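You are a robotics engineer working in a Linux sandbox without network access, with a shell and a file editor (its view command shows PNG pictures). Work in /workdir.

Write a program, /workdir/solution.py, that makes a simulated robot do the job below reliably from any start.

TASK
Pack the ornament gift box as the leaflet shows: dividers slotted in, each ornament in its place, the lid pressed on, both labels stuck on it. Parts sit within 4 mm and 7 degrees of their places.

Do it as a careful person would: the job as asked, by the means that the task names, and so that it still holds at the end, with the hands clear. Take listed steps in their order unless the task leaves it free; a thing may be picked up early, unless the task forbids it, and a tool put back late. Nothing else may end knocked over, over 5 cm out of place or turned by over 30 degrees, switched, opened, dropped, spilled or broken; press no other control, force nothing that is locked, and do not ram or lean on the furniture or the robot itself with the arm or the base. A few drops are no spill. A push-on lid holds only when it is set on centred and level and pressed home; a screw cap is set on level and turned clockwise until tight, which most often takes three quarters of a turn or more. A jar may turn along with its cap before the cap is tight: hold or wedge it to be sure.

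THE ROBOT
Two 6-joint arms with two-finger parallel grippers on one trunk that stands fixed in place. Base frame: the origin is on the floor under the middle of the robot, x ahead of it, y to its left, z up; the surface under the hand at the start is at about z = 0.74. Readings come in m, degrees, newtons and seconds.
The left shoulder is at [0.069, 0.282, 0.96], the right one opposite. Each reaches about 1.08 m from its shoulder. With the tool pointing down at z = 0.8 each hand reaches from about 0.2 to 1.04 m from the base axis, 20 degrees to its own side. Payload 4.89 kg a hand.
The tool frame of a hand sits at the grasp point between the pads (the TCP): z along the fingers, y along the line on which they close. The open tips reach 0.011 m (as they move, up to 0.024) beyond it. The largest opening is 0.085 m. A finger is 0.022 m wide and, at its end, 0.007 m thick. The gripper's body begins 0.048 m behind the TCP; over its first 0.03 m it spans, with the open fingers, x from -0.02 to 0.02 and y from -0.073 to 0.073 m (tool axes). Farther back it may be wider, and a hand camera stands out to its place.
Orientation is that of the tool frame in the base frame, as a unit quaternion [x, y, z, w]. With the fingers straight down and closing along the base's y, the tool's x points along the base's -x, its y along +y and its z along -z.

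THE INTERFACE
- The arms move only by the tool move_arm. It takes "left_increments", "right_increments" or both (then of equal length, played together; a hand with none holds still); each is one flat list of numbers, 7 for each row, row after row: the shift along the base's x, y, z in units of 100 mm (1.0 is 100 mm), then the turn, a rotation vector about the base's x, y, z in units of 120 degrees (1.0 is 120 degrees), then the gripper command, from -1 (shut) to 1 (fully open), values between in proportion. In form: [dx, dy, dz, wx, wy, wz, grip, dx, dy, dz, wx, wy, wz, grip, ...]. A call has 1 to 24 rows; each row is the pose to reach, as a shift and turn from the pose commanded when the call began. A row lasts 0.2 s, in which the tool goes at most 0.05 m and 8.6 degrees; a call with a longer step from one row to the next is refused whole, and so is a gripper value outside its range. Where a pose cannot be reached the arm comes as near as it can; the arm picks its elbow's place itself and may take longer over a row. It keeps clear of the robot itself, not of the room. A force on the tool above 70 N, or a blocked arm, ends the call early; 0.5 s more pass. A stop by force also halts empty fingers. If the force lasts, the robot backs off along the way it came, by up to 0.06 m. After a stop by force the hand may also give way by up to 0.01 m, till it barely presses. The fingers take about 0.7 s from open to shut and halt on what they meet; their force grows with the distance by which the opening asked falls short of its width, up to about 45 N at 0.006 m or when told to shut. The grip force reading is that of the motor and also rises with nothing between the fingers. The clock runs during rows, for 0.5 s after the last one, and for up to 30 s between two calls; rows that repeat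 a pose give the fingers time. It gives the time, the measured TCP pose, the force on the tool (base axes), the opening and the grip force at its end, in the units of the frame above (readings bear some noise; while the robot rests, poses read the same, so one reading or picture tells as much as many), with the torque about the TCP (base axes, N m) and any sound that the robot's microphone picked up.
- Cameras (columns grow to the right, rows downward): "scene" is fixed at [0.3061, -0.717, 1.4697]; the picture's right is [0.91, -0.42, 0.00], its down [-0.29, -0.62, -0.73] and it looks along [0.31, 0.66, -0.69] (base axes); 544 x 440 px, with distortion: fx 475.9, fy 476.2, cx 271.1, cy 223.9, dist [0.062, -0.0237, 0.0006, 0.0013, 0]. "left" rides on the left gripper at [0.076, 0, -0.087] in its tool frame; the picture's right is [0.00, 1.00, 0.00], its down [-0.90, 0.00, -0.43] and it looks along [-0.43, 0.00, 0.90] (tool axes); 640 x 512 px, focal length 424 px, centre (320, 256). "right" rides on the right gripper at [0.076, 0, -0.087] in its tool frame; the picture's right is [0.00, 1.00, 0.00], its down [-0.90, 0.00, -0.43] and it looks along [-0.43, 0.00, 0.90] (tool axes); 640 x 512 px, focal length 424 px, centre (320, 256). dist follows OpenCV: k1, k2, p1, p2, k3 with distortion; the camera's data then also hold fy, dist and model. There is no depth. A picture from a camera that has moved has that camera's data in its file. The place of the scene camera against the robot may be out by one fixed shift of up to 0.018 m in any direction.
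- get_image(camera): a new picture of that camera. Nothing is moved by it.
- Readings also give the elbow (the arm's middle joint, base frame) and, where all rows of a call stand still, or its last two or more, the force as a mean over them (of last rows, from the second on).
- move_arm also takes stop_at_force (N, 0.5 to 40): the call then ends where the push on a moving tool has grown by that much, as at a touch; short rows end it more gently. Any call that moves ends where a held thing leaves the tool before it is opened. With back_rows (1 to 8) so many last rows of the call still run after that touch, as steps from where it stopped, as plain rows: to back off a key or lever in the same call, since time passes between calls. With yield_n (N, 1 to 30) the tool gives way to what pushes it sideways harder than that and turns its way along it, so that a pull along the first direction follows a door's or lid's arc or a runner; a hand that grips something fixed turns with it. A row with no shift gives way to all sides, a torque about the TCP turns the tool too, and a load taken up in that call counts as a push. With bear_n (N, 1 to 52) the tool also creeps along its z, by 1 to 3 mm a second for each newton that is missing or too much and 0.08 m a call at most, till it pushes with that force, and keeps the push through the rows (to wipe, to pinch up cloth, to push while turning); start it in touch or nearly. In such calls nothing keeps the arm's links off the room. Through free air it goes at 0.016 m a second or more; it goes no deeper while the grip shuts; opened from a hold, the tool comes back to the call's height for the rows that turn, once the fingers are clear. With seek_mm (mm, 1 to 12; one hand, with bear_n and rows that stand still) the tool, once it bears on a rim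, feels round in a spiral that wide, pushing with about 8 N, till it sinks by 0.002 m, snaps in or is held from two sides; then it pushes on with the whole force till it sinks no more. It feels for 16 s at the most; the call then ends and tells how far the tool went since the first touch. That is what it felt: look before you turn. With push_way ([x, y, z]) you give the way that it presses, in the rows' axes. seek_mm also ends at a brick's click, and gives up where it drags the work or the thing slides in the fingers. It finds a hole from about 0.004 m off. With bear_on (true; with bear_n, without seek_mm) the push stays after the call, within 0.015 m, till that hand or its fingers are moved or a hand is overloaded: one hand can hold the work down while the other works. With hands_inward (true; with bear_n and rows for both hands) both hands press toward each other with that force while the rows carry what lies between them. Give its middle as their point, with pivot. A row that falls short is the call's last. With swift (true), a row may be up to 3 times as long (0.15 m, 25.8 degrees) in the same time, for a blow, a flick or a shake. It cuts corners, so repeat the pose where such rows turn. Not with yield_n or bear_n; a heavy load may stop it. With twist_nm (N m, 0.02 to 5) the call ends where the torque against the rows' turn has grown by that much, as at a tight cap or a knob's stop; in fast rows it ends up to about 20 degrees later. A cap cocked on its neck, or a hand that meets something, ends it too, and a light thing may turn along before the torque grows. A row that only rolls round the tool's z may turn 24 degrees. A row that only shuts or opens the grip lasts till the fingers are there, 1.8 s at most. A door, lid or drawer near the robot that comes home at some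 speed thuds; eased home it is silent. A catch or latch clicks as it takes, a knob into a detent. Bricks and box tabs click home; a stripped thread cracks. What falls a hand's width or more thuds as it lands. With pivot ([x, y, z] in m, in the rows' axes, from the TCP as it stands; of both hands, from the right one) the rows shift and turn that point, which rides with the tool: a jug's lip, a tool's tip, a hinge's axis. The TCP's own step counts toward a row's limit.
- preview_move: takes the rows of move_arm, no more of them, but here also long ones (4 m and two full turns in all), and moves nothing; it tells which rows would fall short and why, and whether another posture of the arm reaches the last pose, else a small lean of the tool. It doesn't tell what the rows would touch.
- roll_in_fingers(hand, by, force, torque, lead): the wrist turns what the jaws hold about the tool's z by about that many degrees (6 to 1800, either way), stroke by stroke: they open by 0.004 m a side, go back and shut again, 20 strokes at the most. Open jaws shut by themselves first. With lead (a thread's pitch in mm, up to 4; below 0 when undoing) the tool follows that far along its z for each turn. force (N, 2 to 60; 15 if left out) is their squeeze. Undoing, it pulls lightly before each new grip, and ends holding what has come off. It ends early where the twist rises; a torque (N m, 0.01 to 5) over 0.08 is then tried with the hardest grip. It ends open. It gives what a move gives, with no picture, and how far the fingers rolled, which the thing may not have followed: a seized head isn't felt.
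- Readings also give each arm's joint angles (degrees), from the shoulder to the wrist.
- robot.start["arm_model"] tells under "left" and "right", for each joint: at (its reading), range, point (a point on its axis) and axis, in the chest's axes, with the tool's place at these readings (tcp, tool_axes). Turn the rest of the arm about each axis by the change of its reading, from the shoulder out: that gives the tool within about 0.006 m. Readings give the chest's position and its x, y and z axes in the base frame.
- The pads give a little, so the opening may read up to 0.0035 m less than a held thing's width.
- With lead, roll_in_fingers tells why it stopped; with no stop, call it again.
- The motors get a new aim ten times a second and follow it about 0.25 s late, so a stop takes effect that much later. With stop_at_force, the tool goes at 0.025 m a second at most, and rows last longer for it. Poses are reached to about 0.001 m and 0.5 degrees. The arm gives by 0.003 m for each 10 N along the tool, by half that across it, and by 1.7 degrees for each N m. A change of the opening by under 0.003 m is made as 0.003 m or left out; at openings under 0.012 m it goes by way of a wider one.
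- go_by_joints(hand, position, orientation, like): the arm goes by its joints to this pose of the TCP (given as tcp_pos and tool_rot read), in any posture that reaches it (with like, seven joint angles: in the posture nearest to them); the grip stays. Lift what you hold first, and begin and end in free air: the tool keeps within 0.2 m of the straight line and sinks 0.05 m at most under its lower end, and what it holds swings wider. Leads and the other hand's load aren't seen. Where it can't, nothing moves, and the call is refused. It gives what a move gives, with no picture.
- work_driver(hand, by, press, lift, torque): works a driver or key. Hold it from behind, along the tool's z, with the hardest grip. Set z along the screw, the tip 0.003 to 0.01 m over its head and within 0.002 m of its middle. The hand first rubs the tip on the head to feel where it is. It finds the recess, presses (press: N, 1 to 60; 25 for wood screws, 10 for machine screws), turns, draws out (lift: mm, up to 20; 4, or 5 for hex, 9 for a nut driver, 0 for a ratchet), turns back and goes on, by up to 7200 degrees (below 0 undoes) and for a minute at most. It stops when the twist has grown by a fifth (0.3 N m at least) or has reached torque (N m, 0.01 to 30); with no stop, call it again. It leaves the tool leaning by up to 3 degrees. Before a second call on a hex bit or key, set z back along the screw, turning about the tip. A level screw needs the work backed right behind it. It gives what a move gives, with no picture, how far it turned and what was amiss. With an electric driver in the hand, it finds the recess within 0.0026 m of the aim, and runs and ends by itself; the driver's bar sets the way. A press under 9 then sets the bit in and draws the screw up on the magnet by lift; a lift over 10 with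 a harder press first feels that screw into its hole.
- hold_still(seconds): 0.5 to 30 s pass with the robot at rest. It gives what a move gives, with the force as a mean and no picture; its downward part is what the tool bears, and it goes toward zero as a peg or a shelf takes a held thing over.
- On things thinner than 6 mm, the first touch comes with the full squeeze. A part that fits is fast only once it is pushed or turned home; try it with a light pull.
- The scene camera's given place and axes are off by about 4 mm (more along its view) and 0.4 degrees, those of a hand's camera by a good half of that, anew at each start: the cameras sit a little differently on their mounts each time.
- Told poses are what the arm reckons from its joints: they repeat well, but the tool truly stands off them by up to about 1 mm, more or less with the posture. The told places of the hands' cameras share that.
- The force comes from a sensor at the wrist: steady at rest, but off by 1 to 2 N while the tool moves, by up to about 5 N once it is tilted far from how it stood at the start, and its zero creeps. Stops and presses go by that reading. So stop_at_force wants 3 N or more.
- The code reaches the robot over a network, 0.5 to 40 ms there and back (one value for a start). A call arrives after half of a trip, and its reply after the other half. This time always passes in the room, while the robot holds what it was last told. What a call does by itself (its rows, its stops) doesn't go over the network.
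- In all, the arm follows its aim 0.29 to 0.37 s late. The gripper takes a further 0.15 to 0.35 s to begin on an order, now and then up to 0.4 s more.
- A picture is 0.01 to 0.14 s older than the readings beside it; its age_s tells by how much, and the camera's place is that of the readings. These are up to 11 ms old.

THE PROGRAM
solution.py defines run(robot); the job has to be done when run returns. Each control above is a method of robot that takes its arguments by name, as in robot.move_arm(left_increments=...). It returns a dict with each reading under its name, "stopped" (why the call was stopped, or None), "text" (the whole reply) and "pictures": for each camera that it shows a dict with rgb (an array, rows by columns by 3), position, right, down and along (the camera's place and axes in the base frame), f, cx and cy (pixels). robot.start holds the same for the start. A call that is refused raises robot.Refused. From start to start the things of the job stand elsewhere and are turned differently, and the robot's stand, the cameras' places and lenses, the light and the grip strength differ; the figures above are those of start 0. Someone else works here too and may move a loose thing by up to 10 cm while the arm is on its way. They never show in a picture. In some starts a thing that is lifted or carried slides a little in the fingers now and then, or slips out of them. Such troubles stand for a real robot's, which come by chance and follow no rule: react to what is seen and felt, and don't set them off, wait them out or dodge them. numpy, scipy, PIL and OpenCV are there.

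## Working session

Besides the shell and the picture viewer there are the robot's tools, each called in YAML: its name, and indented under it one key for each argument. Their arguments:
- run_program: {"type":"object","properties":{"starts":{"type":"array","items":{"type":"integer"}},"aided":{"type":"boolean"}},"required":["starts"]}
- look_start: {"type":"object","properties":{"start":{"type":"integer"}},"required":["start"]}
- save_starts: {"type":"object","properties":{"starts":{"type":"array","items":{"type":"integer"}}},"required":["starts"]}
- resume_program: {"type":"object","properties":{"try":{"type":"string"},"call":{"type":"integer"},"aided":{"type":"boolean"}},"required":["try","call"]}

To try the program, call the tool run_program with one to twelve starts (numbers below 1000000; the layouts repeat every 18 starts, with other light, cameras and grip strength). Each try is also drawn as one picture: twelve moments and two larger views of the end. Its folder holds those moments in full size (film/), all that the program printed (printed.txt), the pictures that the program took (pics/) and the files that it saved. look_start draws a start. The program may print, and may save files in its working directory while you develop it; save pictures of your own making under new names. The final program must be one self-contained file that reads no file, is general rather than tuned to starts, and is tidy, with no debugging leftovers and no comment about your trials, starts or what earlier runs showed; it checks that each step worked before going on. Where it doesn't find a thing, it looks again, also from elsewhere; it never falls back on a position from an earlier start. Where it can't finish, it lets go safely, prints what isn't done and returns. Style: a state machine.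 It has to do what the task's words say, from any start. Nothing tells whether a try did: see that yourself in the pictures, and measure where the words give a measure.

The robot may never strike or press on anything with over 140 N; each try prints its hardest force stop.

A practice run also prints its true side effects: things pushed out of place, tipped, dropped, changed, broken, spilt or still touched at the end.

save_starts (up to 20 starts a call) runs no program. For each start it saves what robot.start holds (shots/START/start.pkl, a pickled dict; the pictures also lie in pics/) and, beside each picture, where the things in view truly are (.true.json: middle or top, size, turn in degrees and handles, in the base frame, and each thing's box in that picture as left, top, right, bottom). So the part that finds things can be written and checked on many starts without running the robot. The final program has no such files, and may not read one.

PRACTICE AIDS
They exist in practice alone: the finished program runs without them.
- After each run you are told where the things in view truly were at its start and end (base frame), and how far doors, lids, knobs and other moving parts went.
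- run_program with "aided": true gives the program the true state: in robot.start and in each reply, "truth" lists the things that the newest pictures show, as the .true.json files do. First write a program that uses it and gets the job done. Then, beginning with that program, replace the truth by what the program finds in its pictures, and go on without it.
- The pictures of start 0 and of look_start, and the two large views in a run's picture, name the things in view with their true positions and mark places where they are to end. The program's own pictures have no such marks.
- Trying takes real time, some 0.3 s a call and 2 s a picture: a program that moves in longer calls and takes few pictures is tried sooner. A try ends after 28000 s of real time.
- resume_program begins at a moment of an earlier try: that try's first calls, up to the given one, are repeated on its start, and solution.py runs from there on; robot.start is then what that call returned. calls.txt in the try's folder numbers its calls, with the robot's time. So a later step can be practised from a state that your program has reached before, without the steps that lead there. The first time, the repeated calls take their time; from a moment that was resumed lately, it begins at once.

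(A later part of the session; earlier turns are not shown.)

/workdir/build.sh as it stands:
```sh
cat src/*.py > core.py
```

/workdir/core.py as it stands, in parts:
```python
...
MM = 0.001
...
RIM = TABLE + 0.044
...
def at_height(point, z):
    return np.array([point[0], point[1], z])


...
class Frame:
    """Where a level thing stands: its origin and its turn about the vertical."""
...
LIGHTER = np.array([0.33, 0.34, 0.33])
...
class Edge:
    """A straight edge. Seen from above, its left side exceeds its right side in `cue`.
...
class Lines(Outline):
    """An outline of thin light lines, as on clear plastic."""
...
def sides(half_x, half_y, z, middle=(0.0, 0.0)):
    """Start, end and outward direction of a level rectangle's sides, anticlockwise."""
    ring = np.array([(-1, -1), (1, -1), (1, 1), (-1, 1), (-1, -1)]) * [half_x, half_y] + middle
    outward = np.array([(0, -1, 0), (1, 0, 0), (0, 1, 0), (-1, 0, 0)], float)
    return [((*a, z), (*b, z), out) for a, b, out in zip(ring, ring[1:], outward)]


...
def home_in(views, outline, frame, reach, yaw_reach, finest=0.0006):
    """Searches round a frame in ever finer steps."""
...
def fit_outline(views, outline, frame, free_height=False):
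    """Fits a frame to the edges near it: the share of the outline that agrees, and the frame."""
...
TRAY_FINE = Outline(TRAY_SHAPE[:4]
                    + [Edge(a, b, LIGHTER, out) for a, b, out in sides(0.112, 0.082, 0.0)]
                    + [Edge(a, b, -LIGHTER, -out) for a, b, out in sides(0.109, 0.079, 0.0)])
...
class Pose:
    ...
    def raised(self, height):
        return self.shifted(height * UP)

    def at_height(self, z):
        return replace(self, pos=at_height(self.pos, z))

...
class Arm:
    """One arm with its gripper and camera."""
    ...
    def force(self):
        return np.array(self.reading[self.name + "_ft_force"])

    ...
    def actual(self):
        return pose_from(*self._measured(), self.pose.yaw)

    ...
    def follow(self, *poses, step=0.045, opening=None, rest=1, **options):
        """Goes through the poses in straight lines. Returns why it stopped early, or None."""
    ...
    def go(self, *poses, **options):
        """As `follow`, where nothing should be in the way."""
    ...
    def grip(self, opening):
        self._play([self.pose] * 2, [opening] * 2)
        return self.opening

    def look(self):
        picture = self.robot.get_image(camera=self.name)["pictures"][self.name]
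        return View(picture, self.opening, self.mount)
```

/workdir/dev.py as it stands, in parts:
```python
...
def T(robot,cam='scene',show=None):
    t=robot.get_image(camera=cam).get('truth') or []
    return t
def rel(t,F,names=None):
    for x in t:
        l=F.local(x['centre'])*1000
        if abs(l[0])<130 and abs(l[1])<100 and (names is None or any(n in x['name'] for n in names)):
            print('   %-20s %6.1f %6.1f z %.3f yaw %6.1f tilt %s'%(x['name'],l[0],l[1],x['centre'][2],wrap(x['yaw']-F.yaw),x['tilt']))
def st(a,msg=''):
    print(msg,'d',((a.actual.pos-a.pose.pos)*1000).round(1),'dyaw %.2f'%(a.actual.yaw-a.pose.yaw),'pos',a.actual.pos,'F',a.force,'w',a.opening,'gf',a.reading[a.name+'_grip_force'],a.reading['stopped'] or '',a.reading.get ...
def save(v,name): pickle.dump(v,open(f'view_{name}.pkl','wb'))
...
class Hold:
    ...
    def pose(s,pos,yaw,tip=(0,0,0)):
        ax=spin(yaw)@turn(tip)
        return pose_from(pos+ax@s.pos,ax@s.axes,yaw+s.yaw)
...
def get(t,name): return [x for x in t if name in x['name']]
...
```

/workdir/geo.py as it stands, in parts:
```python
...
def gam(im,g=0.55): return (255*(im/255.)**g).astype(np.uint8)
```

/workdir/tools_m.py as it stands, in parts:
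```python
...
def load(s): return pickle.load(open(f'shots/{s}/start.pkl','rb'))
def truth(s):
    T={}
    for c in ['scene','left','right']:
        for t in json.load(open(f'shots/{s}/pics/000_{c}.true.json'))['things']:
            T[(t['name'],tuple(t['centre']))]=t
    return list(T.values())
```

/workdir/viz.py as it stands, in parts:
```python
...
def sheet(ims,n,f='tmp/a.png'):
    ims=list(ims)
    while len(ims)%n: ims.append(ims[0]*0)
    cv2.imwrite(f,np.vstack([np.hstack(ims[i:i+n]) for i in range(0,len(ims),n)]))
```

```bash
cd /workdir; cat src/30_arm.py dev.py; cat solution.py; cat t_lid.py; cat viz.py mont.py tools_m.py
```

```text
# ------------------------------------------------------------------ arms

class Trouble(Exception):
    """A step did not go as planned."""


@dataclass
class Pose:
    """A tool pose. At `yaw` the hand camera looks that way and the fingers close across it;
    `lean` tips the fingers toward a level direction by its length in degrees."""
    pos: np.ndarray
    yaw: float
    lean: tuple = (0.0, 0.0, 0.0)

    @property
    def axes(self):
        return turn([self.lean[1], -self.lean[0], 0.0]) @ spin(self.yaw) @ DOWNWARD

    def shifted(self, shift):
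        return replace(self, pos=self.pos + shift)

    def raised(self, height):
        return self.shifted(height * UP)

    def at_height(self, z):
        return replace(self, pos=at_height(self.pos, z))

    def toward(self, other, share):
        return Pose(self.pos + share * (other.pos - self.pos), self.yaw + share * (other.yaw - self.yaw),
                    np.add(self.lean, share * np.subtract(other.lean, self.lean)))


def pose_from(pos, axes, yaw_near):
    tilt = np.degrees(np.arccos(np.clip(-axes[2, 2], -1, 1)))
    lean = flat(axes[:, 2]) * tilt / (length(axes[:2, 2]) + 1e-9)
    upright = turn([-lean[1], lean[0], 0.0]) @ axes
    return Pose(np.array(pos, float), yaw_near + wrap(bearing(-upright[:, 0]) - yaw_near), lean)


def aimed(target, yaw, distance, lean=(0.0, 0.0, 0.0)):
    """The pose from which the hand camera looks straight at a target."""
    pose = Pose(np.zeros(3), yaw, lean)
    return pose.shifted(target - pose.axes @ (CAMERA_AT + distance * CAMERA_ALONG))


class Arm:
    """One arm with its gripper and camera."""
    UPPER, FORE, SIDE_STEP, WRIST, HAND = 0.425, 0.392, 0.134, 0.1, 0.242

    def __init__(self, robot, name):
        self.robot, self.name = robot, name
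        self.side = 1.0 if name == "left" else -1.0
        self.base = np.array([0.06, 0.42 * self.side, 0.96])
        self.reading = robot.start
        self.mount = np.zeros(6)
        self.asked = 0.085
        self.pose = pose_from(*self._measured(), 0.0)

    def _measured(self):
        quaternion = self.reading[self.name + "_tool_rot"]
        return np.array(self.reading[self.name + "_tcp_pos"]), Rotation.from_quat(quaternion).as_matrix()

    @property
    def opening(self):
        return self.reading[self.name + "_gripper_width"]

    @property
    def force(self):
        return np.array(self.reading[self.name + "_ft_force"])

    @property
    def actual(self):
        return pose_from(*self._measured(), self.pose.yaw)

    def outward(self, point):
        """The direction from the arm's base to a point."""
        return bearing(np.asarray(point) - self.base)

    def joints(self, pose):
        """Elbow, forearm's end and the two wrist joints at a pose; None if it is out of range."""
        axes = pose.axes
        hand_root = pose.pos - self.HAND * axes[:, 2]
        radius = length(flat(hand_root - self.base))
        if radius < 0.25:
            return None
        ahead = heading(self.outward(hand_root) + self.side * np.degrees(np.arcsin(self.SIDE_STEP / radius)))
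        left = np.cross(UP, ahead)
        link = np.cross(axes[:, 2], left)
        if length(link) < 0.3:
            return None
        link /= length(link)
        roll = np.degrees(np.arctan2(np.cross(axes[:, 0], link) @ axes[:, 2], -link @ axes[:, 0]))
        wrist = hand_root - self.WRIST * link
        forearm_end = wrist + self.side * self.SIDE_STEP * left
        reach = forearm_end - self.base
        distance = length(reach)
        if not 0.17 < distance < self.UPPER + self.FORE - 0.005 or abs(roll) > 170:
            return None
        bend = np.arccos((self.UPPER ** 2 + distance ** 2 - self.FORE ** 2) / (2 * self.UPPER * distance))
        rise = np.arctan2(reach[2], reach @ ahead) + bend
        elbow = self.base + self.UPPER * (np.cos(rise) * ahead + np.sin(rise) * UP)
        return elbow, forearm_end, wrist, hand_root

    def _play(self, poses, openings, **options):
        """One call: a row for each pose. Returns why it stopped early, or None."""
        start, rows = self.pose, []
        for pose, opening in zip(poses, openings):
            change = Rotation.from_matrix(pose.axes @ start.axes.T).as_rotvec(degrees=True)
            rows += [*(pose.pos - start.pos) / 0.1, *change / 120, np.clip(opening / 0.0425 - 1, -1, 1)]
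        self.reading = self.robot.move_arm(**{self.name + "_increments": [float(v) for v in rows]}, **options)
        self.pose, self.asked = poses[-1], openings[-1]
        if self.reading["stopped"]:
            self.pose = self.actual
        return self.reading["stopped"]

    def follow(self, *poses, step=0.045, opening=None, rest=1, **options):
        """Goes through the poses in straight lines. Returns why it stopped early, or None."""
        rows, last = [], self.pose
        for pose in poses:
            angle = Rotation.from_matrix(pose.axes @ last.axes.T).magnitude()
            angle = max(np.degrees(angle), abs(pose.yaw - last.yaw))
            count = int(max(length(pose.pos - last.pos) / step, angle / 7.5)) + 1
            rows += [last.toward(pose, (k + 1) / count) for k in range(count)]
            last = pose
        rows += [last] * rest
        for first in range(0, len(rows), 22):
            part = rows[first:first + 22]
            stopped = self._play(part, [self.asked if opening is None else opening] * len(part), **options)
            if stopped:
                return stopped
        return None

    def go(self, *poses, **options):
        """As `follow`, where nothing should be in the way."""
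        stopped = self.follow(*poses, **options)
        if stopped:
            raise Trouble(f"the {self.name} arm stopped: {stopped}")
        if length(self.actual.pos - self.pose.pos) > 0.006:
            self.pose = self.actual
            raise Trouble(f"the {self.name} arm fell short")

    def touch(self, pose, force, step=0.004):
        """Goes slowly to a pose; True if it met something with that force on the way."""
        return bool(self.follow(pose, step=step, rest=0, stop_at_force=force))

    def grip(self, opening):
        self._play([self.pose] * 2, [opening] * 2)
        return self.opening

    def look(self):
        picture = self.robot.get_image(camera=self.name)["pictures"][self.name]
        return View(picture, self.opening, self.mount)

from core import *
import core, pickle
np.set_printoptions(precision=4,suppress=True,linewidth=200)
def T(robot,cam='scene',show=None):
    t=robot.get_image(camera=cam).get('truth') or []
    return t
def rel(t,F,names=None):
    for x in t:
        l=F.local(x['centre'])*1000
        if abs(l[0])<130 and abs(l[1])<100 and (names is None or any(n in x['name'] for n in names)):
            print('   %-20s %6.1f %6.1f z %.3f yaw %6.1f tilt %s'%(x['name'],l[0],l[1],x['centre'][2],wrap(x['yaw']-F.yaw),x['tilt']))
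def st(a,msg=''):
    print(msg,'d',((a.actual.pos-a.pose.pos)*1000).round(1),'dyaw %.2f'%(a.actual.yaw-a.pose.yaw),'pos',a.actual.pos,'F',a.force,'w',a.opening,'gf',a.reading[a.name+'_grip_force'],a.reading['stopped'] or '',a.reading.get('sound',''))
def save(v,name): pickle.dump(v,open(f'view_{name}.pkl','wb'))
def calib(a,F):
    r=a.outward(F.pos); V=[]
    for yaw,h in ((r-80,0.19),(r-80,0.06),(r+80,0.06),(r+80,0.19)):
        p=Pose(F.pos+h*UP-heading(yaw)*0.03,yaw)
        a.go(p,rest=2); V.append(a.look()); st(a,'cal')
    fs=[fit_at_any_depth(v,TRAY_FINE,F) for v in V]
    a.mount,F,e=calibrate(V,TRAY_FINE,[f[1] for f in fs])
    print('mount',a.mount,F,e,[round(f[0],2) for f in fs])
    return F
class Hold:
    def __init__(s,pose,pos,yaw):
        ax=spin(yaw); s.pos=(pose.pos-pos)@ax; s.axes=ax.T@pose.axes; s.yaw=pose.yaw-yaw
    def pose(s,pos,yaw,tip=(0,0,0)):
        ax=spin(yaw)@turn(tip)
        return pose_from(pos+ax@s.pos,ax@s.axes,yaw+s.yaw)
def near(a,pos,yaw,period=180):
    r=a.outward(pos); return r+wrap(yaw-r,period)
def get(t,name): return [x for x in t if name in x['name']]
def trayF(t):
    x=get(t,'kraft tray')[0]; return Frame(at_height(x['centre'],RIM),x['yaw'])
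def ins(R,F,x,half,local,dyaw,off):
    c=np.array(x['centre']); yaw=near(R,c,x['yaw'])
    p=Pose(at_height(c+heading(yaw)*off,0.782-0.018+0.024),yaw)
    R.go(R.pose.at_height(0.9),p.at_height(0.9),p.raised(0.04),opening=0.018); R.go(p,step=0.02)
    R.grip(0); st(R,'grip'); H=Hold(R.actual,at_height(c,0.746),yaw)
    R.go(p.raised(0.03),step=0.01); R.go(p.at_height(0.87))
    goal=at_height(F.place(local),FLOOR); gy=near(R,goal,F.yaw+dyaw); a=heading(gy)
    tilt=np.degrees(0.006/half)
    q=lambda s,z,t: H.pose(at_height(goal+a*s,z),gy,(0,t,0))
    R.go(q(-0.005,0.83,tilt),q(-0.005,RIM+0.012,tilt))
    print(R.touch(q(-0.005,RIM+0.002,tilt),5)); st(R,'end in')
    R.go(q(0.0022,RIM+0.002,tilt),step=0.003); st(R,'pushed')
    print(R.touch(q(0.0022,RIM-0.004,0),5)); st(R,'level')
    print(R.touch(q(0.0012,RIM-0.008,0),5))
    print(R.touch(q(0.0012,FLOOR-0.003,0),10)); st(R,'down'); print((R.actual.pos-q(0,FLOOR,0).pos)*1000)
    R.grip(0.012); R.go(R.pose.at_height(0.93)); R.grip(0.085); R.look()
def ball(L,F,x,local,dyaw,w,below,cz=None,release=0.004,look=True):
    c=np.array(x['centre'],float)
    if cz: c[2]+=cz
    goal=at_height(F.place([*local,0]),FLOOR+w/2); gy=near(L,goal,F.yaw+dyaw)
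    yaw=near(L,c,gy)
    p=Pose(c+UP*(tip_reach(w)-below),yaw)
    L.go(L.pose.at_height(0.9),p.at_height(0.9),p.raised(0.04),opening=w+0.02); L.go(p,step=0.02)
    L.grip(w-0.003); st(L,'grip '+x['name'])
    L.go(p.raised(0.03),step=0.01); L.go(p.at_height(0.87))
    q=Pose(goal+UP*(tip_reach(w)-below),gy)
    L.go(q.at_height(0.87),q.raised(0.04))
    hit=L.touch(q,4); print('hit',hit,'left mm',((L.actual.pos-q.pos)*1000).round(1),L.force)
    if hit: L.go(L.pose.raised(0.002))
    L.grip(L.opening+release); st(L,'open')
    if look: L.look()
    L.go(L.pose.raised(0.02),step=0.01);L.go(L.pose.at_height(0.9))
def watch(robot,F,names,times=(0.5,2,5,10,20)):
    for s in times:
        robot.hold_still(seconds=s); print(' +',s); rel(T(robot,'left'),F,names)
def ball2(L,F,x,local,dyaw,w,drop,cz=0,squeeze=0.003,lean=0,below=0.003,slow=False):
    c=np.array(x['centre'],float); c[2]+=cz
    goal=at_height(F.place([*local,0]),FLOOR+w/2); gy=near(L,goal,F.yaw+dyaw)
    yaw=near(L,c,gy)
    p=Pose(c,yaw,heading(yaw)*lean); p=p.shifted(-p.axes[:,2]*(tip_reach(w)-below))
    L.go(L.pose.at_height(0.9),p.at_height(0.9),p.shifted(-0.04*p.axes[:,2]),opening=w+0.02); L.go(p,step=0.02)
    L.grip(w-squeeze); st(L,'grip '+x['name'])
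    L.go(p.raised(0.03),step=0.01); L.go(p.at_height(0.87))
    q=Pose(goal+UP*(tip_reach(w)-below+drop),gy)
    L.go(q.at_height(0.87),q.raised(0.02)); L.go(q,step=0.005,rest=2)
    if slow:
        for o in np.arange(w-squeeze+0.003,w+0.005,0.003): L.grip(o)
    else: L.grip(w+0.004)
    st(L,'open')
def carry(L,c,yaw,goal,gyaw,w,squeeze,tool_yaw,lean,below,drop=0,release=0.001,along=0.0,pick_lean=None,spy=None):
    """c,yaw: object; tool_yaw relative to the object; lean: in object frame"""
    ty=min((tool_yaw,tool_yaw+180),key=lambda t:max(abs(wrap(gyaw+t-L.outward(goal))),abs(wrap(yaw+t-L.outward(c)))))
    def mk(pos,y,lean):
        r=L.outward(pos); p=Pose(pos+heading(y)*along,r+wrap(y+ty-r),spin(y)@np.array(lean,float)); return p.shifted(-p.axes[:,2]*(tip_reach(w)-below))
    p=mk(c,yaw,lean if pick_lean is None else pick_lean); q=mk(goal,gyaw,lean).raised(drop)
    if abs(p.yaw-L.outward(c))>150: print('yaw!',p.yaw)
    b=lambda p,d: p.shifted(-d*p.axes[:,2])
    L.go(L.pose.at_height(0.9),b(p,.04).at_height(0.9),b(p,.04),opening=w+0.015); L.go(p,step=0.02)
    L.grip(w-squeeze); st(L,'grip')
    L.go(p.raised(0.03),step=0.01); L.go(p.at_height(0.87))
    L.go(q.at_height(0.86),b(q,.035)); L.go(q,step=0.005,rest=2); st(L,'down')
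    if spy: spy()
    L.grip(w+release); st(L,'open')
    if spy: spy()
    L.go(b(q,.035),step=0.005); L.go(Pose(at_height(q.pos,0.88),q.yaw))
def look_tray(L,F):
    s,F2=home_in([L.look()],TRAY_FINE,F,0.008,3); return F2
def show(robot,L,F,names=None):
    t=T(robot,'left'); rel(t,F,names or ['yarn','cone','bauble','kraft','sprig','cinn']); return t
def push(L,F,x,y0,y1,tipz,opening=0.0):
    """pushing face goes from y0 to y1 (mm, tray frame)"""
    s=np.sign(y1-y0); off=-0.013*s if opening==0 else s*opening/2
    def P(y): 
        pos=at_height(F.place([x*MM,y*MM+off,0]),FLOOR+tipz*MM+tip_reach(opening)); return Pose(pos,L.pose.yaw+wrap(F.yaw-L.pose.yaw,180))
    L.go(P(y0).at_height(0.86),opening=opening); L.grip(opening); L.go(P(y0),step=0.015); st(L,'push0'); L.go(P(y1),step=0.001); st(L,'push1')
    L.go(P(y1-s*1.0),P(y1-s*1.0).at_height(0.86),step=0.015)
def bow(v,z=0.78):
    m=((v.smooth[...,0]>1.8*v.smooth[...,1])&(v.smooth[...,0]>25)).astype(np.uint8); m=cv2.morphologyEx(m,cv2.MORPH_CLOSE,np.ones((7,7),np.uint8))
    cs=cv2.findContours(m,cv2.RETR_EXTERNAL,cv2.CHAIN_APPROX_NONE)[0]; c=max(cs,key=cv2.contourArea)[:,0]
    (x,y),r=cv2.minEnclosingCircle((v.on_level(c,z)[:,:2]*1000).astype(np.float32)); print('bow',x,y,r); return np.array([x*MM,y*MM,z])
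import sys; sys.path.insert(0,'/workdir')
from dev import *
import dev
def run(robot):
    L,R=Arm(robot,'left'),Arm(robot,'right')
    R.asked=0.085; R.mount=np.array([-0.87,-0.754,-7.79,-0.045,-0.016,0.01])
    c=bow(R.look())
    R.go(aimed(c,-4,0.3)); v=R.look(); save(v,'lid0'); c=bow(v)
    R.go(Pose(at_height(c,0.84),-4),opening=0); R.touch(R.pose.at_height(0.77),3,step=0.002); print('tip z',R.actual.pos[2]-0.024,R.force)
    R.go(Pose(at_height(c,0.84),-4)); R.grip(0.06); bow(R.look())
    R.go(R.pose.at_height(0.7725+0.0225))
    for o in (0.046,0.043,0.04,0.037,0.034,0.031,0.028,0.025):
        R.grip(o); st(R,'o %s'%o)
        if R.reading['right_grip_force']>25: break
    save(R.look(),'lid1')
    R.go(R.pose.raised(0.06),step=0.01); st(R,'lifted'); save(R.look(),'lid2'); print(get(T(robot,'right'),'lid'))
    print(R.reading['right_wrist_torque'])
import pickle,time
from dev import *
from viz import *
M=pickle.load(open('mounts.pkl','rb'))
ims=[]
LID=lambda a,b:Lines([Edge(p,q,LIGHTER) for p,q,_ in sides(a,b,0)])
for s in (0,1,2,3,4,6,7,8):
    V=[View(lp(f'runs/007_start{s}/pic_B{k}.pkl'),0.085,M[s,'right']) for k in (0,1)]
    c=bow(V[1]); O=LID(.1135,.0835); t=time.time()
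    sc,f=search_outline(V[1:],O,at_height(c,0.77)+corners(span(.002,.001),span(.002,.001),(0,)),span(90,.5),0.001)
    sc2,f=home_in(V,O,f,0.003,1); g,f=fit_outline(V,O,f,True); t=time.time()-t
    found=[measure_edges(v,O,f) for v in V]
    r=least_squares(lambda x:np.concatenate([((v.project(f.moved(x[:4]).place(O.points[m[0]]*[1+x[4]/113.5,1+x[5]/83.5,1]))-m[1])*m[2]).sum(1) for v,m in zip(V,found)]),np.zeros(6),loss='soft_l1',f_scale=.3)
    print(s,round(sc,2),round(sc2,2),round(g,2),f,'bow',f.local(c)*1000,r.x.round(2),'t',round(t,1),[fit_outline([v],O,f)[1].yaw.round(2) for v in V])
    ims.append(overlay(V[0],O,f,sc=1))
sheet(ims[:6],3)
from core import *
from geo import lp,gam
def overlay(v,O,f,measure=None,sc=1.5):
    measure=measure or measure_edges
    m=measure(v,O,f); e=misfit(v,O,f,m)
    im=np.clip(cv2.resize(gam(v.rgb[:,:,::-1],0.7)*(0.6+0.4*v.clear[...,None]),None,fx=sc,fy=sc,interpolation=cv2.INTER_CUBIC),0,255).astype(np.uint8)
    px,_,_,seen=O.in_view(v,f.pos,f.yaw)
    for p in px[seen]: cv2.circle(im,tuple(((p+.5)*sc-.5).round().astype(int)),1,(255,0,0),-1)
    for p,x in zip(m[1],e): cv2.circle(im,tuple(((p+.5)*sc-.5).round().astype(int)),1,(0,255,0) if abs(x)<.8 else (0,0,255),-1)
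    return im
def sheet(ims,n,f='tmp/a.png'):
    ims=list(ims)
    while len(ims)%n: ims.append(ims[0]*0)
    cv2.imwrite(f,np.vstack([np.hstack(ims[i:i+n]) for i in range(0,len(ims),n)]))
import sys
from geo import *
# mont.py dir cols name1 name2 ...  (pickles) -> tmp/a.png
d=sys.argv[1]; n=int(sys.argv[2]); ims=[]
for k in sys.argv[3:]:
    if k.endswith('.png'): im=cv2.imread(f'{d}/{k}')
    else: im=lp(f'{d}/pic_{k}.pkl')['rgb'][::-1,::-1,::-1]
    im=cv2.resize(gam(im,0.75),(640,512)); cv2.putText(im,k,(5,500),0,0.6,(0,255,255),1); ims.append(im)
while len(ims)%n: ims.append(ims[0]*0)
cv2.imwrite('tmp/a.png',np.vstack([np.hstack(ims[i:i+n]) for i in range(0,len(ims),n)]))
import pickle, numpy as np, cv2, json
def load(s): return pickle.load(open(f'shots/{s}/start.pkl','rb'))
def truth(s):
    T={}
    for c in ['scene','left','right']:
        for t in json.load(open(f'shots/{s}/pics/000_{c}.true.json'))['things']:
            T[(t['name'],tuple(t['centre']))]=t
    return list(T.values())
```

View /workdir/start0/pics/000_scene.png

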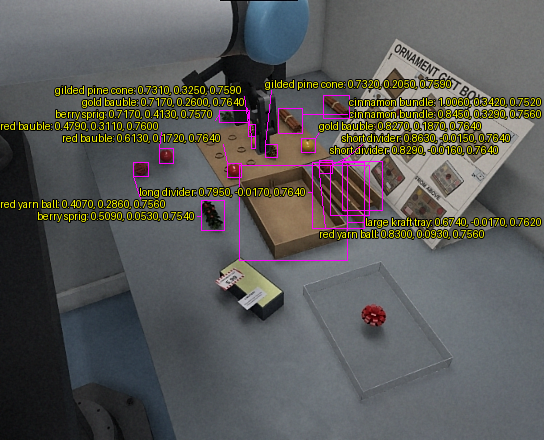

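```bash
cd /workdir; ls runs/024_start0 runs/024_start0/pics; tail -20 runs/024_start0/calls.txt; tail -30 runs/024_start0/printed.txt; python -c "
from tools_m import *
for t in truth(0): print(t)
"
```

```text
runs/024_start0:
calls.txt
film
film.png
pics
printed.txt
solution.py
view_lid0.pkl
view_lid1.pkl
view_lid2.pkl

runs/024_start0/pics:
259_right.json
259_right.png
260_right.json
260_right.png
262_right.json
262_right.png
267_right.json
267_right.png
276_right.json
276_right.png
278_right.json
278_right.png
279_right.json
279_right.png
212 366.2 s get_image
213 366.3 s get_image
214 367.9 s move_arm
215 368.0 s get_image
216 369.4 s move_arm
217 372.7 s move_arm
218 373.8 s move_arm
219 375.4 s move_arm
220 375.5 s get_image
221 376.7 s move_arm
222 378.2 s move_arm
223 379.2 s move_arm
224 380.9 s move_arm
225 382.6 s move_arm
226 384.1 s move_arm
227 385.5 s move_arm
228 385.5 s get_image
229 387.8 s move_arm
230 387.8 s get_image
231 387.9 s get_image
bow 601.6145629882812 -419.5826416015625 21.92885971069336
bow 602.0137329101562 -419.4036865234375 21.786741256713867
tip z 0.7921 [ 0.3 -0.7  1.2]
bow 602.45654296875 -419.4201965332031 22.264293670654297
o 0.046 d [0.1 0.1 0. ] dyaw -0.24 pos [ 0.6021 -0.4193  0.795 ] F [ 0.5 -1.2 -0.2] w 0.0455 gf 0.1  
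o 0.043 d [0.1 0.1 0. ] dyaw -0.24 pos [ 0.6021 -0.4193  0.795 ] F [ 0.2 -0.9  0. ] w 0.0429 gf 0.1  
o 0.04 d [0.1 0.1 0. ] dyaw -0.24 pos [ 0.6021 -0.4193  0.795 ] F [ 0.2 -0.7 -0.4] w 0.0397 gf 0.1  
o 0.037 d [0.1 0.1 0.1] dyaw -0.24 pos [ 0.6021 -0.4193  0.7951] F [ 0.3 -1.   0.1] w 0.0389 gf 6.0  
o 0.034 d [0.1 0.2 0.1] dyaw -0.24 pos [ 0.6021 -0.4192  0.7951] F [ 0.2 -0.5  1.3] w 0.0389 gf 23.8  
o 0.031 d [0.1 0.2 0.2] dyaw -0.24 pos [ 0.6021 -0.4192  0.7952] F [ 0.2 -0.7 -0.4] w 0.0389 gf 43.2  
lifted d [0.2 0.1 0.3] dyaw -0.24 pos [ 0.6022 -0.4193  0.8553] F [ 0.4 -0.3 -0.5] w 0.0389 gf 43.9  
[]
[0.04, 0.07, -0.01]
{'name': 'large kraft tray', 'centre': [0.674, -0.017, 0.762], 'size': [0.224, 0.164, 0.044], 'yaw': -93.0, 'tilt': 0, 'foot_top_z': [0.74, 0.784], 'box': [309, 185, 561, 352]}
{'name': 'long divider', 'centre': [0.795, -0.017, 0.764], 'size': [0.216, 0.003, 0.036], 'yaw': -89.0, 'tilt': 0, 'foot_top_z': [0.746, 0.782], 'box': [318, 354, 463, 380]}
{'name': 'short divider', 'centre': [0.829, -0.016, 0.764], 'size': [0.156, 0.003, 0.036], 'yaw': -89.0, 'tilt': 0, 'foot_top_z': [0.746, 0.782], 'box': [343, 377, 471, 403]}
{'name': 'short divider', 'centre': [0.863, -0.015, 0.764], 'size': [0.156, 0.003, 0.036], 'yaw': -89.0, 'tilt': 0, 'foot_top_z': [0.746, 0.782], 'box': [343, 400, 476, 424]}
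{'name': 'red bauble', 'centre': [0.613, 0.172, 0.764], 'size': [0.035, 0.035, 0.04], 'yaw': 70.0, 'tilt': 0, 'foot_top_z': [0.744, 0.784], 'box': [599, 200, 640, 236]}
{'name': 'red bauble', 'centre': [0.479, 0.311, 0.76], 'size': [0.035, 0.035, 0.04], 'yaw': 46.0, 'tilt': 0, 'foot_top_z': [0.74, 0.78]}
{'name': 'gold bauble', 'centre': [0.717, 0.26, 0.764], 'size': [0.035, 0.035, 0.04], 'yaw': -2.0, 'tilt': 0, 'foot_top_z': [0.744, 0.784]}
{'name': 'gold bauble', 'centre': [0.827, 0.187, 0.764], 'size': [0.035, 0.035, 0.04], 'yaw': -169.0, 'tilt': 0, 'foot_top_z': [0.744, 0.784], 'box': [562, 371, 596, 402]}
{'name': 'red yarn ball', 'centre': [0.83, 0.093, 0.756], 'size': [0.034, 0.034, 0.034], 'yaw': 101.0, 'tilt': 137, 'foot_top_z': [0.729, 0.783]}
{'name': 'red yarn ball', 'centre': [0.407, 0.286, 0.756], 'size': [0.034, 0.034, 0.034], 'yaw': -175.0, 'tilt': 16, 'foot_top_z': [0.733, 0.779]}
{'name': 'gilded pine cone', 'centre': [0.731, 0.325, 0.759], 'size': [0.032, 0.032, 0.038], 'yaw': -180.0, 'tilt': 90, 'foot_top_z': [0.738, 0.78]}
{'name': 'gilded pine cone', 'centre': [0.732, 0.205, 0.759], 'size': [0.032, 0.032, 0.038], 'yaw': 0.0, 'tilt': 90, 'foot_top_z': [0.738, 0.78], 'box': [598, 303, 640, 334]}
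{'name': 'berry sprig', 'centre': [0.717, 0.413, 0.757], 'size': [0.032, 0.102, 0.029], 'yaw': 57.0, 'tilt': 4, 'foot_top_z': [0.739, 0.774]}
{'name': 'cinnamon bundle', 'centre': [0.845, 0.329, 0.756], 'size': [0.1, 0.028, 0.024], 'yaw': -90.0, 'tilt': 0, 'foot_top_z': [0.744, 0.768]}
{'name': 'berry sprig', 'centre': [0.509, 0.053, 0.754], 'size': [0.032, 0.102, 0.029], 'yaw': 179.0, 'tilt': 0, 'foot_top_z': [0.74, 0.769], 'box': [462, 84, 574, 125]}
{'name': 'cinnamon bundle', 'centre': [1.006, 0.342, 0.752], 'size': [0.1, 0.028, 0.024], 'yaw': -86.0, 'tilt': 0, 'foot_top_z': [0.74, 0.764]}
```

```bash
cd /workdir; sh build.sh; cat > solution.py <<'E'
import sys; sys.path.insert(0,'/workdir')
from dev import *
import dev
def run(robot):
    L,R=Arm(robot,'left'),Arm(robot,'right')
    R.asked=0.031; R.mount=np.array([-0.87,-0.754,-7.79,-0.045,-0.016,0.01])
    LID=Lines([Edge(p,q,LIGHTER) for p,q,_ in sides(.1133,.0833,0)])
    v=R.look(); f=Frame(at_height(R.actual.pos,R.actual.pos[2]-0.025),-94)
    sc,f=home_in([v],LID,f,0.004,4); g,f=fit_outline([v],LID,f); print('lid',sc,g,f,R.actual); save(v,'a')
    H=Hold(R.actual,f.pos,f.yaw)
    F=Frame(np.array([.6778,-.0143,RIM]),-93.1)
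    q=lambda z:H.pose(at_height(F.pos,z),F.yaw)
    R.go(R.pose.at_height(0.9),q(0.875),rest=2); v=R.look(); save(v,'b')
    t=T(robot,'right'); print(get(t,'kraft'),get(t,'lid')); rel(t,F)
    sc,F=home_in([v],TRAY_FINE,F,0.008,3); g,F=fit_outline([v],TRAY_FINE,F); print('tray',sc,g,F)
    R.go(q(RIM+0.036),rest=2); v=R.look(); save(v,'c')
    g,F2=fit_outline([v],TRAY_FINE,F); print('tray',g,F2)
    g,f=fit_outline([v],LID,Frame(at_height(F.pos,RIM+0.036),F.yaw)); print('lid',g,f)
    for z in (31,30,29,28,26,24,20,15,10,6,4,3,2,1,0):
        R.go(q(RIM+z*MM),step=0.002); st(R,'z %d'%z); print('    ',R.reading['right_wrist_torque'])
        if R.force[2]>8: break
    save(R.look(),'d'); t=T(robot,'scene'); print(get(t,'kraft'),get(t,'lid'))
E
```

```text
(no output)
```

resume_program:
  try: "024_start0"
  call: 231
  aided: true

```text
start 0: the program ran to its end; ended at 412 s after 23 calls; force stops 0; side effects: gb lid is still touched; picture: runs/025_start0/film.png
truly, at the start (base frame, m): large kraft tray middle [0.674, -0.017, 0.762], turned -93.0 degrees; long divider middle [0.795, -0.017, 0.764], turned -89.0 degrees; short divider middle [0.829, -0.016, 0.764], turned -89.0 degrees; short divider middle [0.863, -0.015, 0.764], turned -89.0 degrees; red bauble middle [0.613, 0.172, 0.764], turned 70.0 degrees; red bauble middle [0.479, 0.311, 0.76], turned 46.0 degrees; gold bauble middle [0.717, 0.26, 0.764], turned -2.0 degrees; gold bauble middle [0.827, 0.187, 0.764], turned -169.0 degrees; red yarn ball middle [0.83, 0.093, 0.756], turned 101.0 degrees; red yarn ball middle [0.407, 0.286, 0.756], turned -175.0 degrees; gilded pine cone middle [0.731, 0.325, 0.759], turned -180.0 degrees; gilded pine cone middle [0.732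, 0.205, 0.759], turned 0.0 degrees; berry sprig middle [0.717, 0.413, 0.757], turned 57.0 degrees; cinnamon bundle middle [0.845, 0.329, 0.756], turned -90.0 degrees; berry sprig middle [0.509, 0.053, 0.754], turned 179.0 degrees; cinnamon bundle middle [1.006, 0.342, 0.752], turned -86.0 degrees
truly, at the end (base frame, m): large kraft tray middle [0.678, -0.015, 0.762], turned -93.0 degrees; long divider middle [0.678, -0.015, 0.762], turned -93.0 degrees; short divider middle [0.675, -0.072, 0.762], turned 177.0 degrees; short divider middle [0.681, 0.042, 0.762], turned 177.0 degrees; red bauble middle [0.734, -0.101, 0.764], turned 71.0 degrees; red bauble middle [0.622, 0.073, 0.764], turned 46.0 degrees; gold bauble middle [0.743, 0.067, 0.764], turned -2.0 degrees; gold bauble middle [0.613, -0.094, 0.764], turned -169.0 degrees; red yarn ball middle [0.654, -0.105, 0.761], turned 157.0 degrees; red yarn ball middle [0.709, 0.068, 0.76], turned -175.0 degrees; gilded pine cone middle [0.658, 0.07, 0.76], turned 177.0 degrees; gilded pine cone middle [0.701, -0.099, 0.76], turned -3.0 degrees; berry sprig middle [0.696, -0.015, 0.758], turned -3.0 degrees; cinnamon bundle middle [0.733, -0.018, 0.756], turned -93.0 degrees; berry sprig middle [0.661, -0.013, 0.758], turned 177.0 degrees; cinnamon bundle middle [1.006, 0.342, 0.752], turned -86.0 degrees
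amon bundle         0.7   55.3 z 0.756 yaw    0.1 tilt 60
   berry sprig            -0.4  -16.8 z 0.758 yaw  -89.9 tilt 0
tray 0.578352486610039 0.7410358565737052 Frame(pos=array([ 0.6775, -0.0138,  0.784 ]), yaw=np.float64(-92.84893324259748))
tray 0.9328859060402684 Frame(pos=array([ 0.6774, -0.0136,  0.784 ]), yaw=np.float64(-92.83041868097119))
lid 0.48717948717948717 Frame(pos=array([ 0.6776, -0.0147,  0.82  ]), yaw=np.float64(-92.92675211670046))
z 31 d [ 0.3 -0.2 -0.6] dyaw -0.06 pos [ 0.6785 -0.0149  0.8394] F [ 0.  -1.   0.3] w 0.0389 gf 44.0  
     [0.16, 0.0, 0.0]
z 30 d [-0.2 -0.5 -0.6] dyaw -0.06 pos [ 0.678  -0.0152  0.8384] F [-0.5 -0.7  0.4] w 0.0389 gf 43.7  
     [0.1, -0.06, 0.01]
z 29 d [-0.1 -0.6 -0.8] dyaw -0.06 pos [ 0.6781 -0.0153  0.8372] F [-0.3 -0.6  0.2] w 0.0389 gf 43.5  
     [0.09, -0.06, 0.02]
z 28 d [ 0.2 -0.5 -1. ] dyaw -0.06 pos [ 0.6784 -0.0152  0.836 ] F [ 0.3 -0.5  0.2] w 0.0389 gf 44.0  
     [0.07, 0.05, 0.01]
z 26 d [ 0.2 -0.5 -0.9] dyaw -0.06 pos [ 0.6784 -0.0152  0.8341] F [-0.1 -1.   0.2] w 0.0389 gf 43.8  
     [0.14, 0.0, 0.01]
z 24 d [ 0.2 -0.4 -1.1] dyaw -0.06 pos [ 0.6784 -0.0151  0.8319] F [-0.6 -0.8  0.4] w 0.0389 gf 43.5  
     [0.13, -0.08, 0.0]
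z 20 d [ 0.2 -0.7 -0.4] dyaw -0.06 pos [ 0.6784 -0.0154  0.8286] F [ 0.2 -0.6 -0.1] w 0.0389 gf 43.6  
     [0.1, 0.04, 0.0]
z 15 d [-0.4 -0.3 -0.5] dyaw -0.06 pos [ 0.6778 -0.015   0.8235] F [-0.3 -0.9 -0.2] w 0.0389 gf 43.1  
     [0.13, -0.03, -0.01]
z 10 d [-0.1 -0.3 -0.6] dyaw -0.06 pos [ 0.6781 -0.015   0.8184] F [-0.2 -0.7 -0.3] w 0.0389 gf 44.1  
     [0.11, -0.01, 0.02]
z 6 d [-0.4 -0.3 -0.6] dyaw -0.06 pos [ 0.6778 -0.015   0.8144] F [ 0.1 -0.5  0.3] w 0.0389 gf 43.9  
     [0.07, 0.02, 0.01]
z 4 d [-0.2 -0.4 -0.6] dyaw -0.06 pos [ 0.678  -0.0151  0.8124] F [-0.2 -0.5 -0.2] w 0.0389 gf 43.9  
     [0.1, -0.03, 0.01]
z 3 d [-0.2 -0.3  0. ] dyaw -0.06 pos [ 0.678 -0.015  0.812] F [ 0.6 -0.7  1.3] w 0.0389 gf 43.4  
     [0.21, 0.06, 0.01]
z 2 d [-0.1 -0.3  0.9] dyaw -0.06 pos [ 0.6781 -0.015   0.8119] F [ 0.2 -0.7  2.7] w 0.0389 gf 43.9  
     [0.24, 0.02, 0.02]
z 1 d [0.  0.1 1.8] dyaw -0.06 pos [ 0.6782 -0.0146  0.8118] F [ 0.1 -0.6  4.5] w 0.0389 gf 43.0  
     [0.19, 0.04, 0.02]
z 0 d [0.2 0.3 2.6] dyaw -0.06 pos [ 0.6784 -0.0144  0.8116] F [-0.2 -1.1  6.3] w 0.0389 gf 43.1  
     [0.21, 0.07, 0.01]
[{'name': 'large kraft tray', 'centre': [0.678, -0.015, 0.762], 'size': [0.224, 0.164, 0.044], 'yaw': -93.0, 'tilt': 0, 'foot_top_z': [0.74, 0.784]}] []
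```

```bash
cd /workdir; head -20 runs/025_start0/printed.txt; cat > vw.py <<'E'
import sys,pickle
from viz import *
d=sys.argv[1]; n=int(sys.argv[2]); ims=[]
for k in sys.argv[3:]:
    v=pickle.load(open(f'runs/{d}/view_{k}.pkl','rb')); im=gam(v.rgb[::-1,::-1,::-1].astype(np.uint8),0.75).astype(np.uint8).copy(); cv2.putText(im,k,(5,500),0,0.6,(0,255,255),1); ims.append(im)
sheet(ims,n)
E
python vw.py 025_start0 2 a b c d
```

```text
lid 0.22106503303556554 0.4358974358974359 Frame(pos=array([ 0.6015, -0.4184,  0.8303]), yaw=np.float64(-94.29058083912977)) Pose(pos=array([ 0.6022, -0.4193,  0.8553]), yaw=-4.127639456913926, lean=array([-0.1104,  0.1187,  0.    ]))
[{'name': 'large kraft tray', 'centre': [0.678, -0.015, 0.762], 'size': [0.224, 0.164, 0.044], 'yaw': -93.0, 'tilt': 0, 'foot_top_z': [0.74, 0.784]}] []
   large kraft tray        0.7    0.2 z 0.762 yaw    0.1 tilt 0
   long divider            0.7    0.2 z 0.762 yaw    0.1 tilt 1
   short divider          57.8    0.3 z 0.762 yaw  -89.9 tilt 1
   short divider         -56.4    0.2 z 0.762 yaw  -89.9 tilt 0
   red bauble             83.5   60.8 z 0.764 yaw  164.1 tilt 1
   red bauble            -84.2  -60.4 z 0.764 yaw  139.1 tilt 0
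   gold bauble           -84.7   60.7 z 0.764 yaw   91.1 tilt 0
   gold bauble            83.1  -60.4 z 0.764 yaw  -75.9 tilt 1
   red yarn ball          91.9  -18.9 z 0.761 yaw -110.9 tilt 153
   red yarn ball         -83.9   26.7 z 0.760 yaw  -81.9 tilt 16
   gilded pine cone      -83.1  -24.3 z 0.760 yaw  -88.9 tilt 90
   gilded pine cone       83.3   27.7 z 0.760 yaw   90.1 tilt 90
   berry sprig            -0.3   18.2 z 0.758 yaw   90.1 tilt 0
   cinnamon bundle         0.7   55.3 z 0.756 yaw    0.1 tilt 60
   berry sprig            -0.4  -16.8 z 0.758 yaw  -89.9 tilt 0
tray 0.578352486610039 0.7410358565737052 Frame(pos=array([ 0.6775, -0.0138,  0.784 ]), yaw=np.float64(-92.84893324259748))
tray 0.9328859060402684 Frame(pos=array([ 0.6774, -0.0136,  0.784 ]), yaw=np.float64(-92.83041868097119))
lid 0.48717948717948717 Frame(pos=array([ 0.6776, -0.0147,  0.82  ]), yaw=np.float64(-92.92675211670046))
```

View /workdir/tmp/a.png

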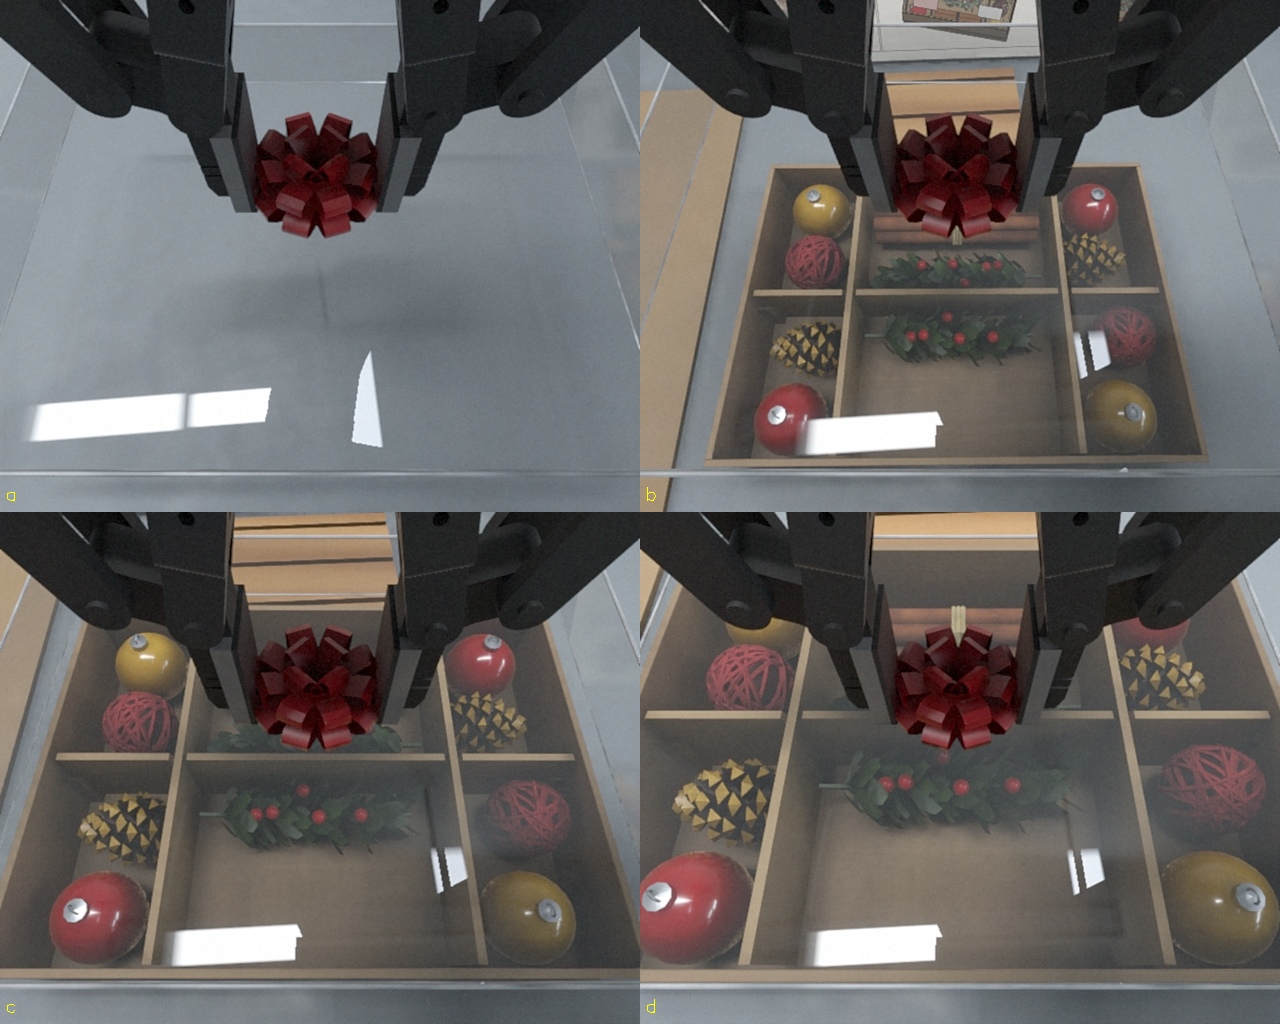

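```bash
cd /workdir; tail -3 runs/025_start0/calls.txt; cat > solution.py <<'E'
import sys; sys.path.insert(0,'/workdir')
from dev import *
import dev
def run(robot):
    L,R=Arm(robot,'left'),Arm(robot,'right')
    R.asked=0.031; R.mount=np.array([-0.87,-0.754,-7.79,-0.045,-0.016,0.01])
    for k in range(10):
        R.go(R.pose.raised(-0.002),step=0.002) if k<2 else R.follow(R.pose.raised(-0.002),step=0.002)
        st(R,'k %d'%k); print('    ',R.reading['right_wrist_torque'])
        if R.force[2]>48: break
    print(R.reading['text']); print(R.reading.keys())
    p=R.actual
    R.follow(p.raised(0.001),step=0.003); st(R,'back')
    for k in range(4):
        R.follow(R.pose.raised(0.001),step=0.002); st(R,'up')
        if R.force[2]<-1.5: break
    R.grip(0.06); R.go(R.pose.raised(0.1)); save(R.look(),'a')
    t=T(robot,'right'); print(get(t,'kraft'),get(t,'lid'))
E
```

```text
252 411.6 s move_arm
253 411.6 s get_image
254 411.7 s get_image
```

resume_program:
  try: "025_start0"
  call: 254
  aided: true

```text
start 0: the program ran to its end; ended at 434 s after 19 calls; force stops 0; side effects: none; picture: runs/026_start0/film.png
truly, at the start (base frame, m): large kraft tray middle [0.674, -0.017, 0.762], turned -93.0 degrees; long divider middle [0.795, -0.017, 0.764], turned -89.0 degrees; short divider middle [0.829, -0.016, 0.764], turned -89.0 degrees; short divider middle [0.863, -0.015, 0.764], turned -89.0 degrees; red bauble middle [0.613, 0.172, 0.764], turned 70.0 degrees; red bauble middle [0.479, 0.311, 0.76], turned 46.0 degrees; gold bauble middle [0.717, 0.26, 0.764], turned -2.0 degrees; gold bauble middle [0.827, 0.187, 0.764], turned -169.0 degrees; red yarn ball middle [0.83, 0.093, 0.756], turned 101.0 degrees; red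 yarn ball middle [0.407, 0.286, 0.756], turned -175.0 degrees; gilded pine cone middle [0.731, 0.325, 0.759], turned -180.0 degrees; gilded pine cone middle [0.732, 0.205, 0.759], turned 0.0 degrees; berry sprig middle [0.717, 0.413, 0.757], turned 57.0 degrees; cinnamon bundle middle [0.845, 0.329, 0.756], turned -90.0 degrees; berry sprig middle [0.509, 0.053, 0.754], turned 179.0 degrees; cinnamon bundle middle [1.006, 0.342, 0.752], turned -86.0 degrees
truly, at the end (base frame, m): large kraft tray middle [0.68, -0.014, 0.762], turned -93.0 degrees; long divider middle [0.68, -0.014, 0.762], turned -93.0 degrees; short divider middle [0.677, -0.071, 0.762], turned 177.0 degrees; short divider middle [0.683, 0.043, 0.762], turned 177.0 degrees; red bauble middle [0.736, -0.101, 0.764], turned 71.0 degrees; red bauble middle [0.622, 0.074, 0.764], turned 46.0 degrees; gold bauble middle [0.745, 0.067, 0.764], turned -2.0 degrees; gold bauble middle [0.614, -0.093, 0.764], turned -169.0 degrees; red yarn ball middle [0.656, -0.105, 0.761], turned 157.0 degrees; red yarn ball middle [0.71, 0.069, 0.76], turned -175.0 degrees; gilded pine cone middle [0.659, 0.07, 0.76], turned 177.0 degrees; gilded pine cone middle [0.703, -0.099, 0.76], turned -3.0 degrees; berry sprig middle [0.697, -0.014, 0.758], turned -3.0 degrees; cinnamon bundle middle [0.735, -0.017, 0.756], turned -93.0 degrees; berry sprig middle [0.662, -0.012, 0.758], turned 177.0 degrees; cinnamon bundle middle [1.006, 0.342, 0.752], turned -86.0 degrees
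0.8] dyaw -0.11 pos [ 0.679  -0.0144  0.8104] F [-2.3 -2.3 28.9] w 0.0389 gf 43.3  
     [0.07, 0.28, 0.01]
k 6 d [ 0.8  0.3 12.8] dyaw -0.11 pos [ 0.6792 -0.0143  0.8104] F [-3.2 -2.6 32.8] w 0.0389 gf 43.1  
     [0.01, 0.31, 0.02]
k 7 d [ 1.1  0.6 14.8] dyaw 0.00 pos [ 0.6795 -0.014   0.8104] F [-4.9 -3.4 36.7] w 0.0389 gf 43.2  
     [0.02, 0.25, 0.01]
k 8 d [ 1.5  0.7 16.7] dyaw 0.00 pos [ 0.6799 -0.0139  0.8103] F [-4.6 -1.5 40.6] w 0.0389 gf 43.8  
     [-0.04, 0.22, 0.0]
k 9 d [ 1.8  0.8 18.6] dyaw 0.00 pos [ 0.6802 -0.0138  0.8102] F [-3.2 -3.  43.9] w 0.0389 gf 43.9  
     [0.0, 0.17, 0.01]
time: 424.3
left_tcp_pos: [0.4995, 0.2997, 1.0]
left_tool_rot: [0.725, 0.688, 0.001, -0.001]
left_ft_force: [0.2, -0.8, 0.2]
left_wrist_torque: [0.1, 0.03, 0.0]
left_gripper_width: 0.0505
left_grip_force: 0.1
left_joint angles: [-1.8, -3.8, 0.0, 115.1, 111.2, 90.1, -94.8]
left_elbow: [0.032, 0.412, 1.3839]
right_tcp_pos: [0.6802, -0.0138, 0.8102]
right_tool_rot: [0.024, 1.0, 0.001, 0.006]
right_ft_force: [-3.2, -3.0, 43.9]
right_wrist_torque: [0.0, 0.17, 0.01]
right_gripper_width: 0.0389
right_grip_force: 43.9
right_joint angles: [22.9, 44.5, 0.0, 78.3, 123.5, 90.2, 25.6]
right_elbow: [0.3319, -0.2978, 1.2632]
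right joints allow a turn about the tool's z of: [150.0, -200.0]
chest position: [-0.0008, -0.0001, 0.96]
chest axes: [[1.0, 0.0, 0.0011], [0.0, 1.0, 0.0], [-0.0011, 0.0, 1.0]]
dict_keys(['stopped', 'text', 'time', 'left_tcp_pos', 'left_tool_rot', 'left_ft_force', 'left_wrist_torque', 'left_gripper_width', 'left_grip_force', 'left_joint angles', 'left_elbow', 'right_tcp_pos', 'right_tool_rot', 'right_ft_force', 'right_wrist_torque', 'right_gripper_width', 'right_grip_force', 'right_joint angles', 'right_elbow', "right joints allow a turn about the tool's z of", 'chest position', 'chest axes', 'truth', 'pictures'])
back d [ 0.2  0.  -0.8] dyaw -0.11 pos [ 0.6804 -0.0138  0.8104] F [0.7 1.6 6.8] w 0.0389 gf 43.5  
up d [ 0.1 -0.2 -1.8] dyaw -0.11 pos [ 0.6803 -0.014   0.8104] F [0.9 1.9 4.7] w 0.0389 gf 43.2  
up d [ 0.2 -0.2 -2.7] dyaw -0.11 pos [ 0.6804 -0.014   0.8105] F [ 0.1 -0.5  3.3] w 0.0389 gf 43.8  
up d [ 0.2 -0.2 -3.7] dyaw -0.11 pos [ 0.6804 -0.014   0.8105] F [ 0.4 -0.3  0.5] w 0.0389 gf 44.0  
up d [-0.1 -0.2 -3.8] dyaw 0.00 pos [ 0.6801 -0.014   0.8114] F [ 0.3 -0.5 -1.3] w 0.0389 gf 43.3  
[{'name': 'large kraft tray', 'centre': [0.68, -0.014, 0.762], 'size': [0.224, 0.164, 0.044], 'yaw': -93.0, 'tilt': 0, 'foot_top_z': [0.74, 0.784]}] []
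```

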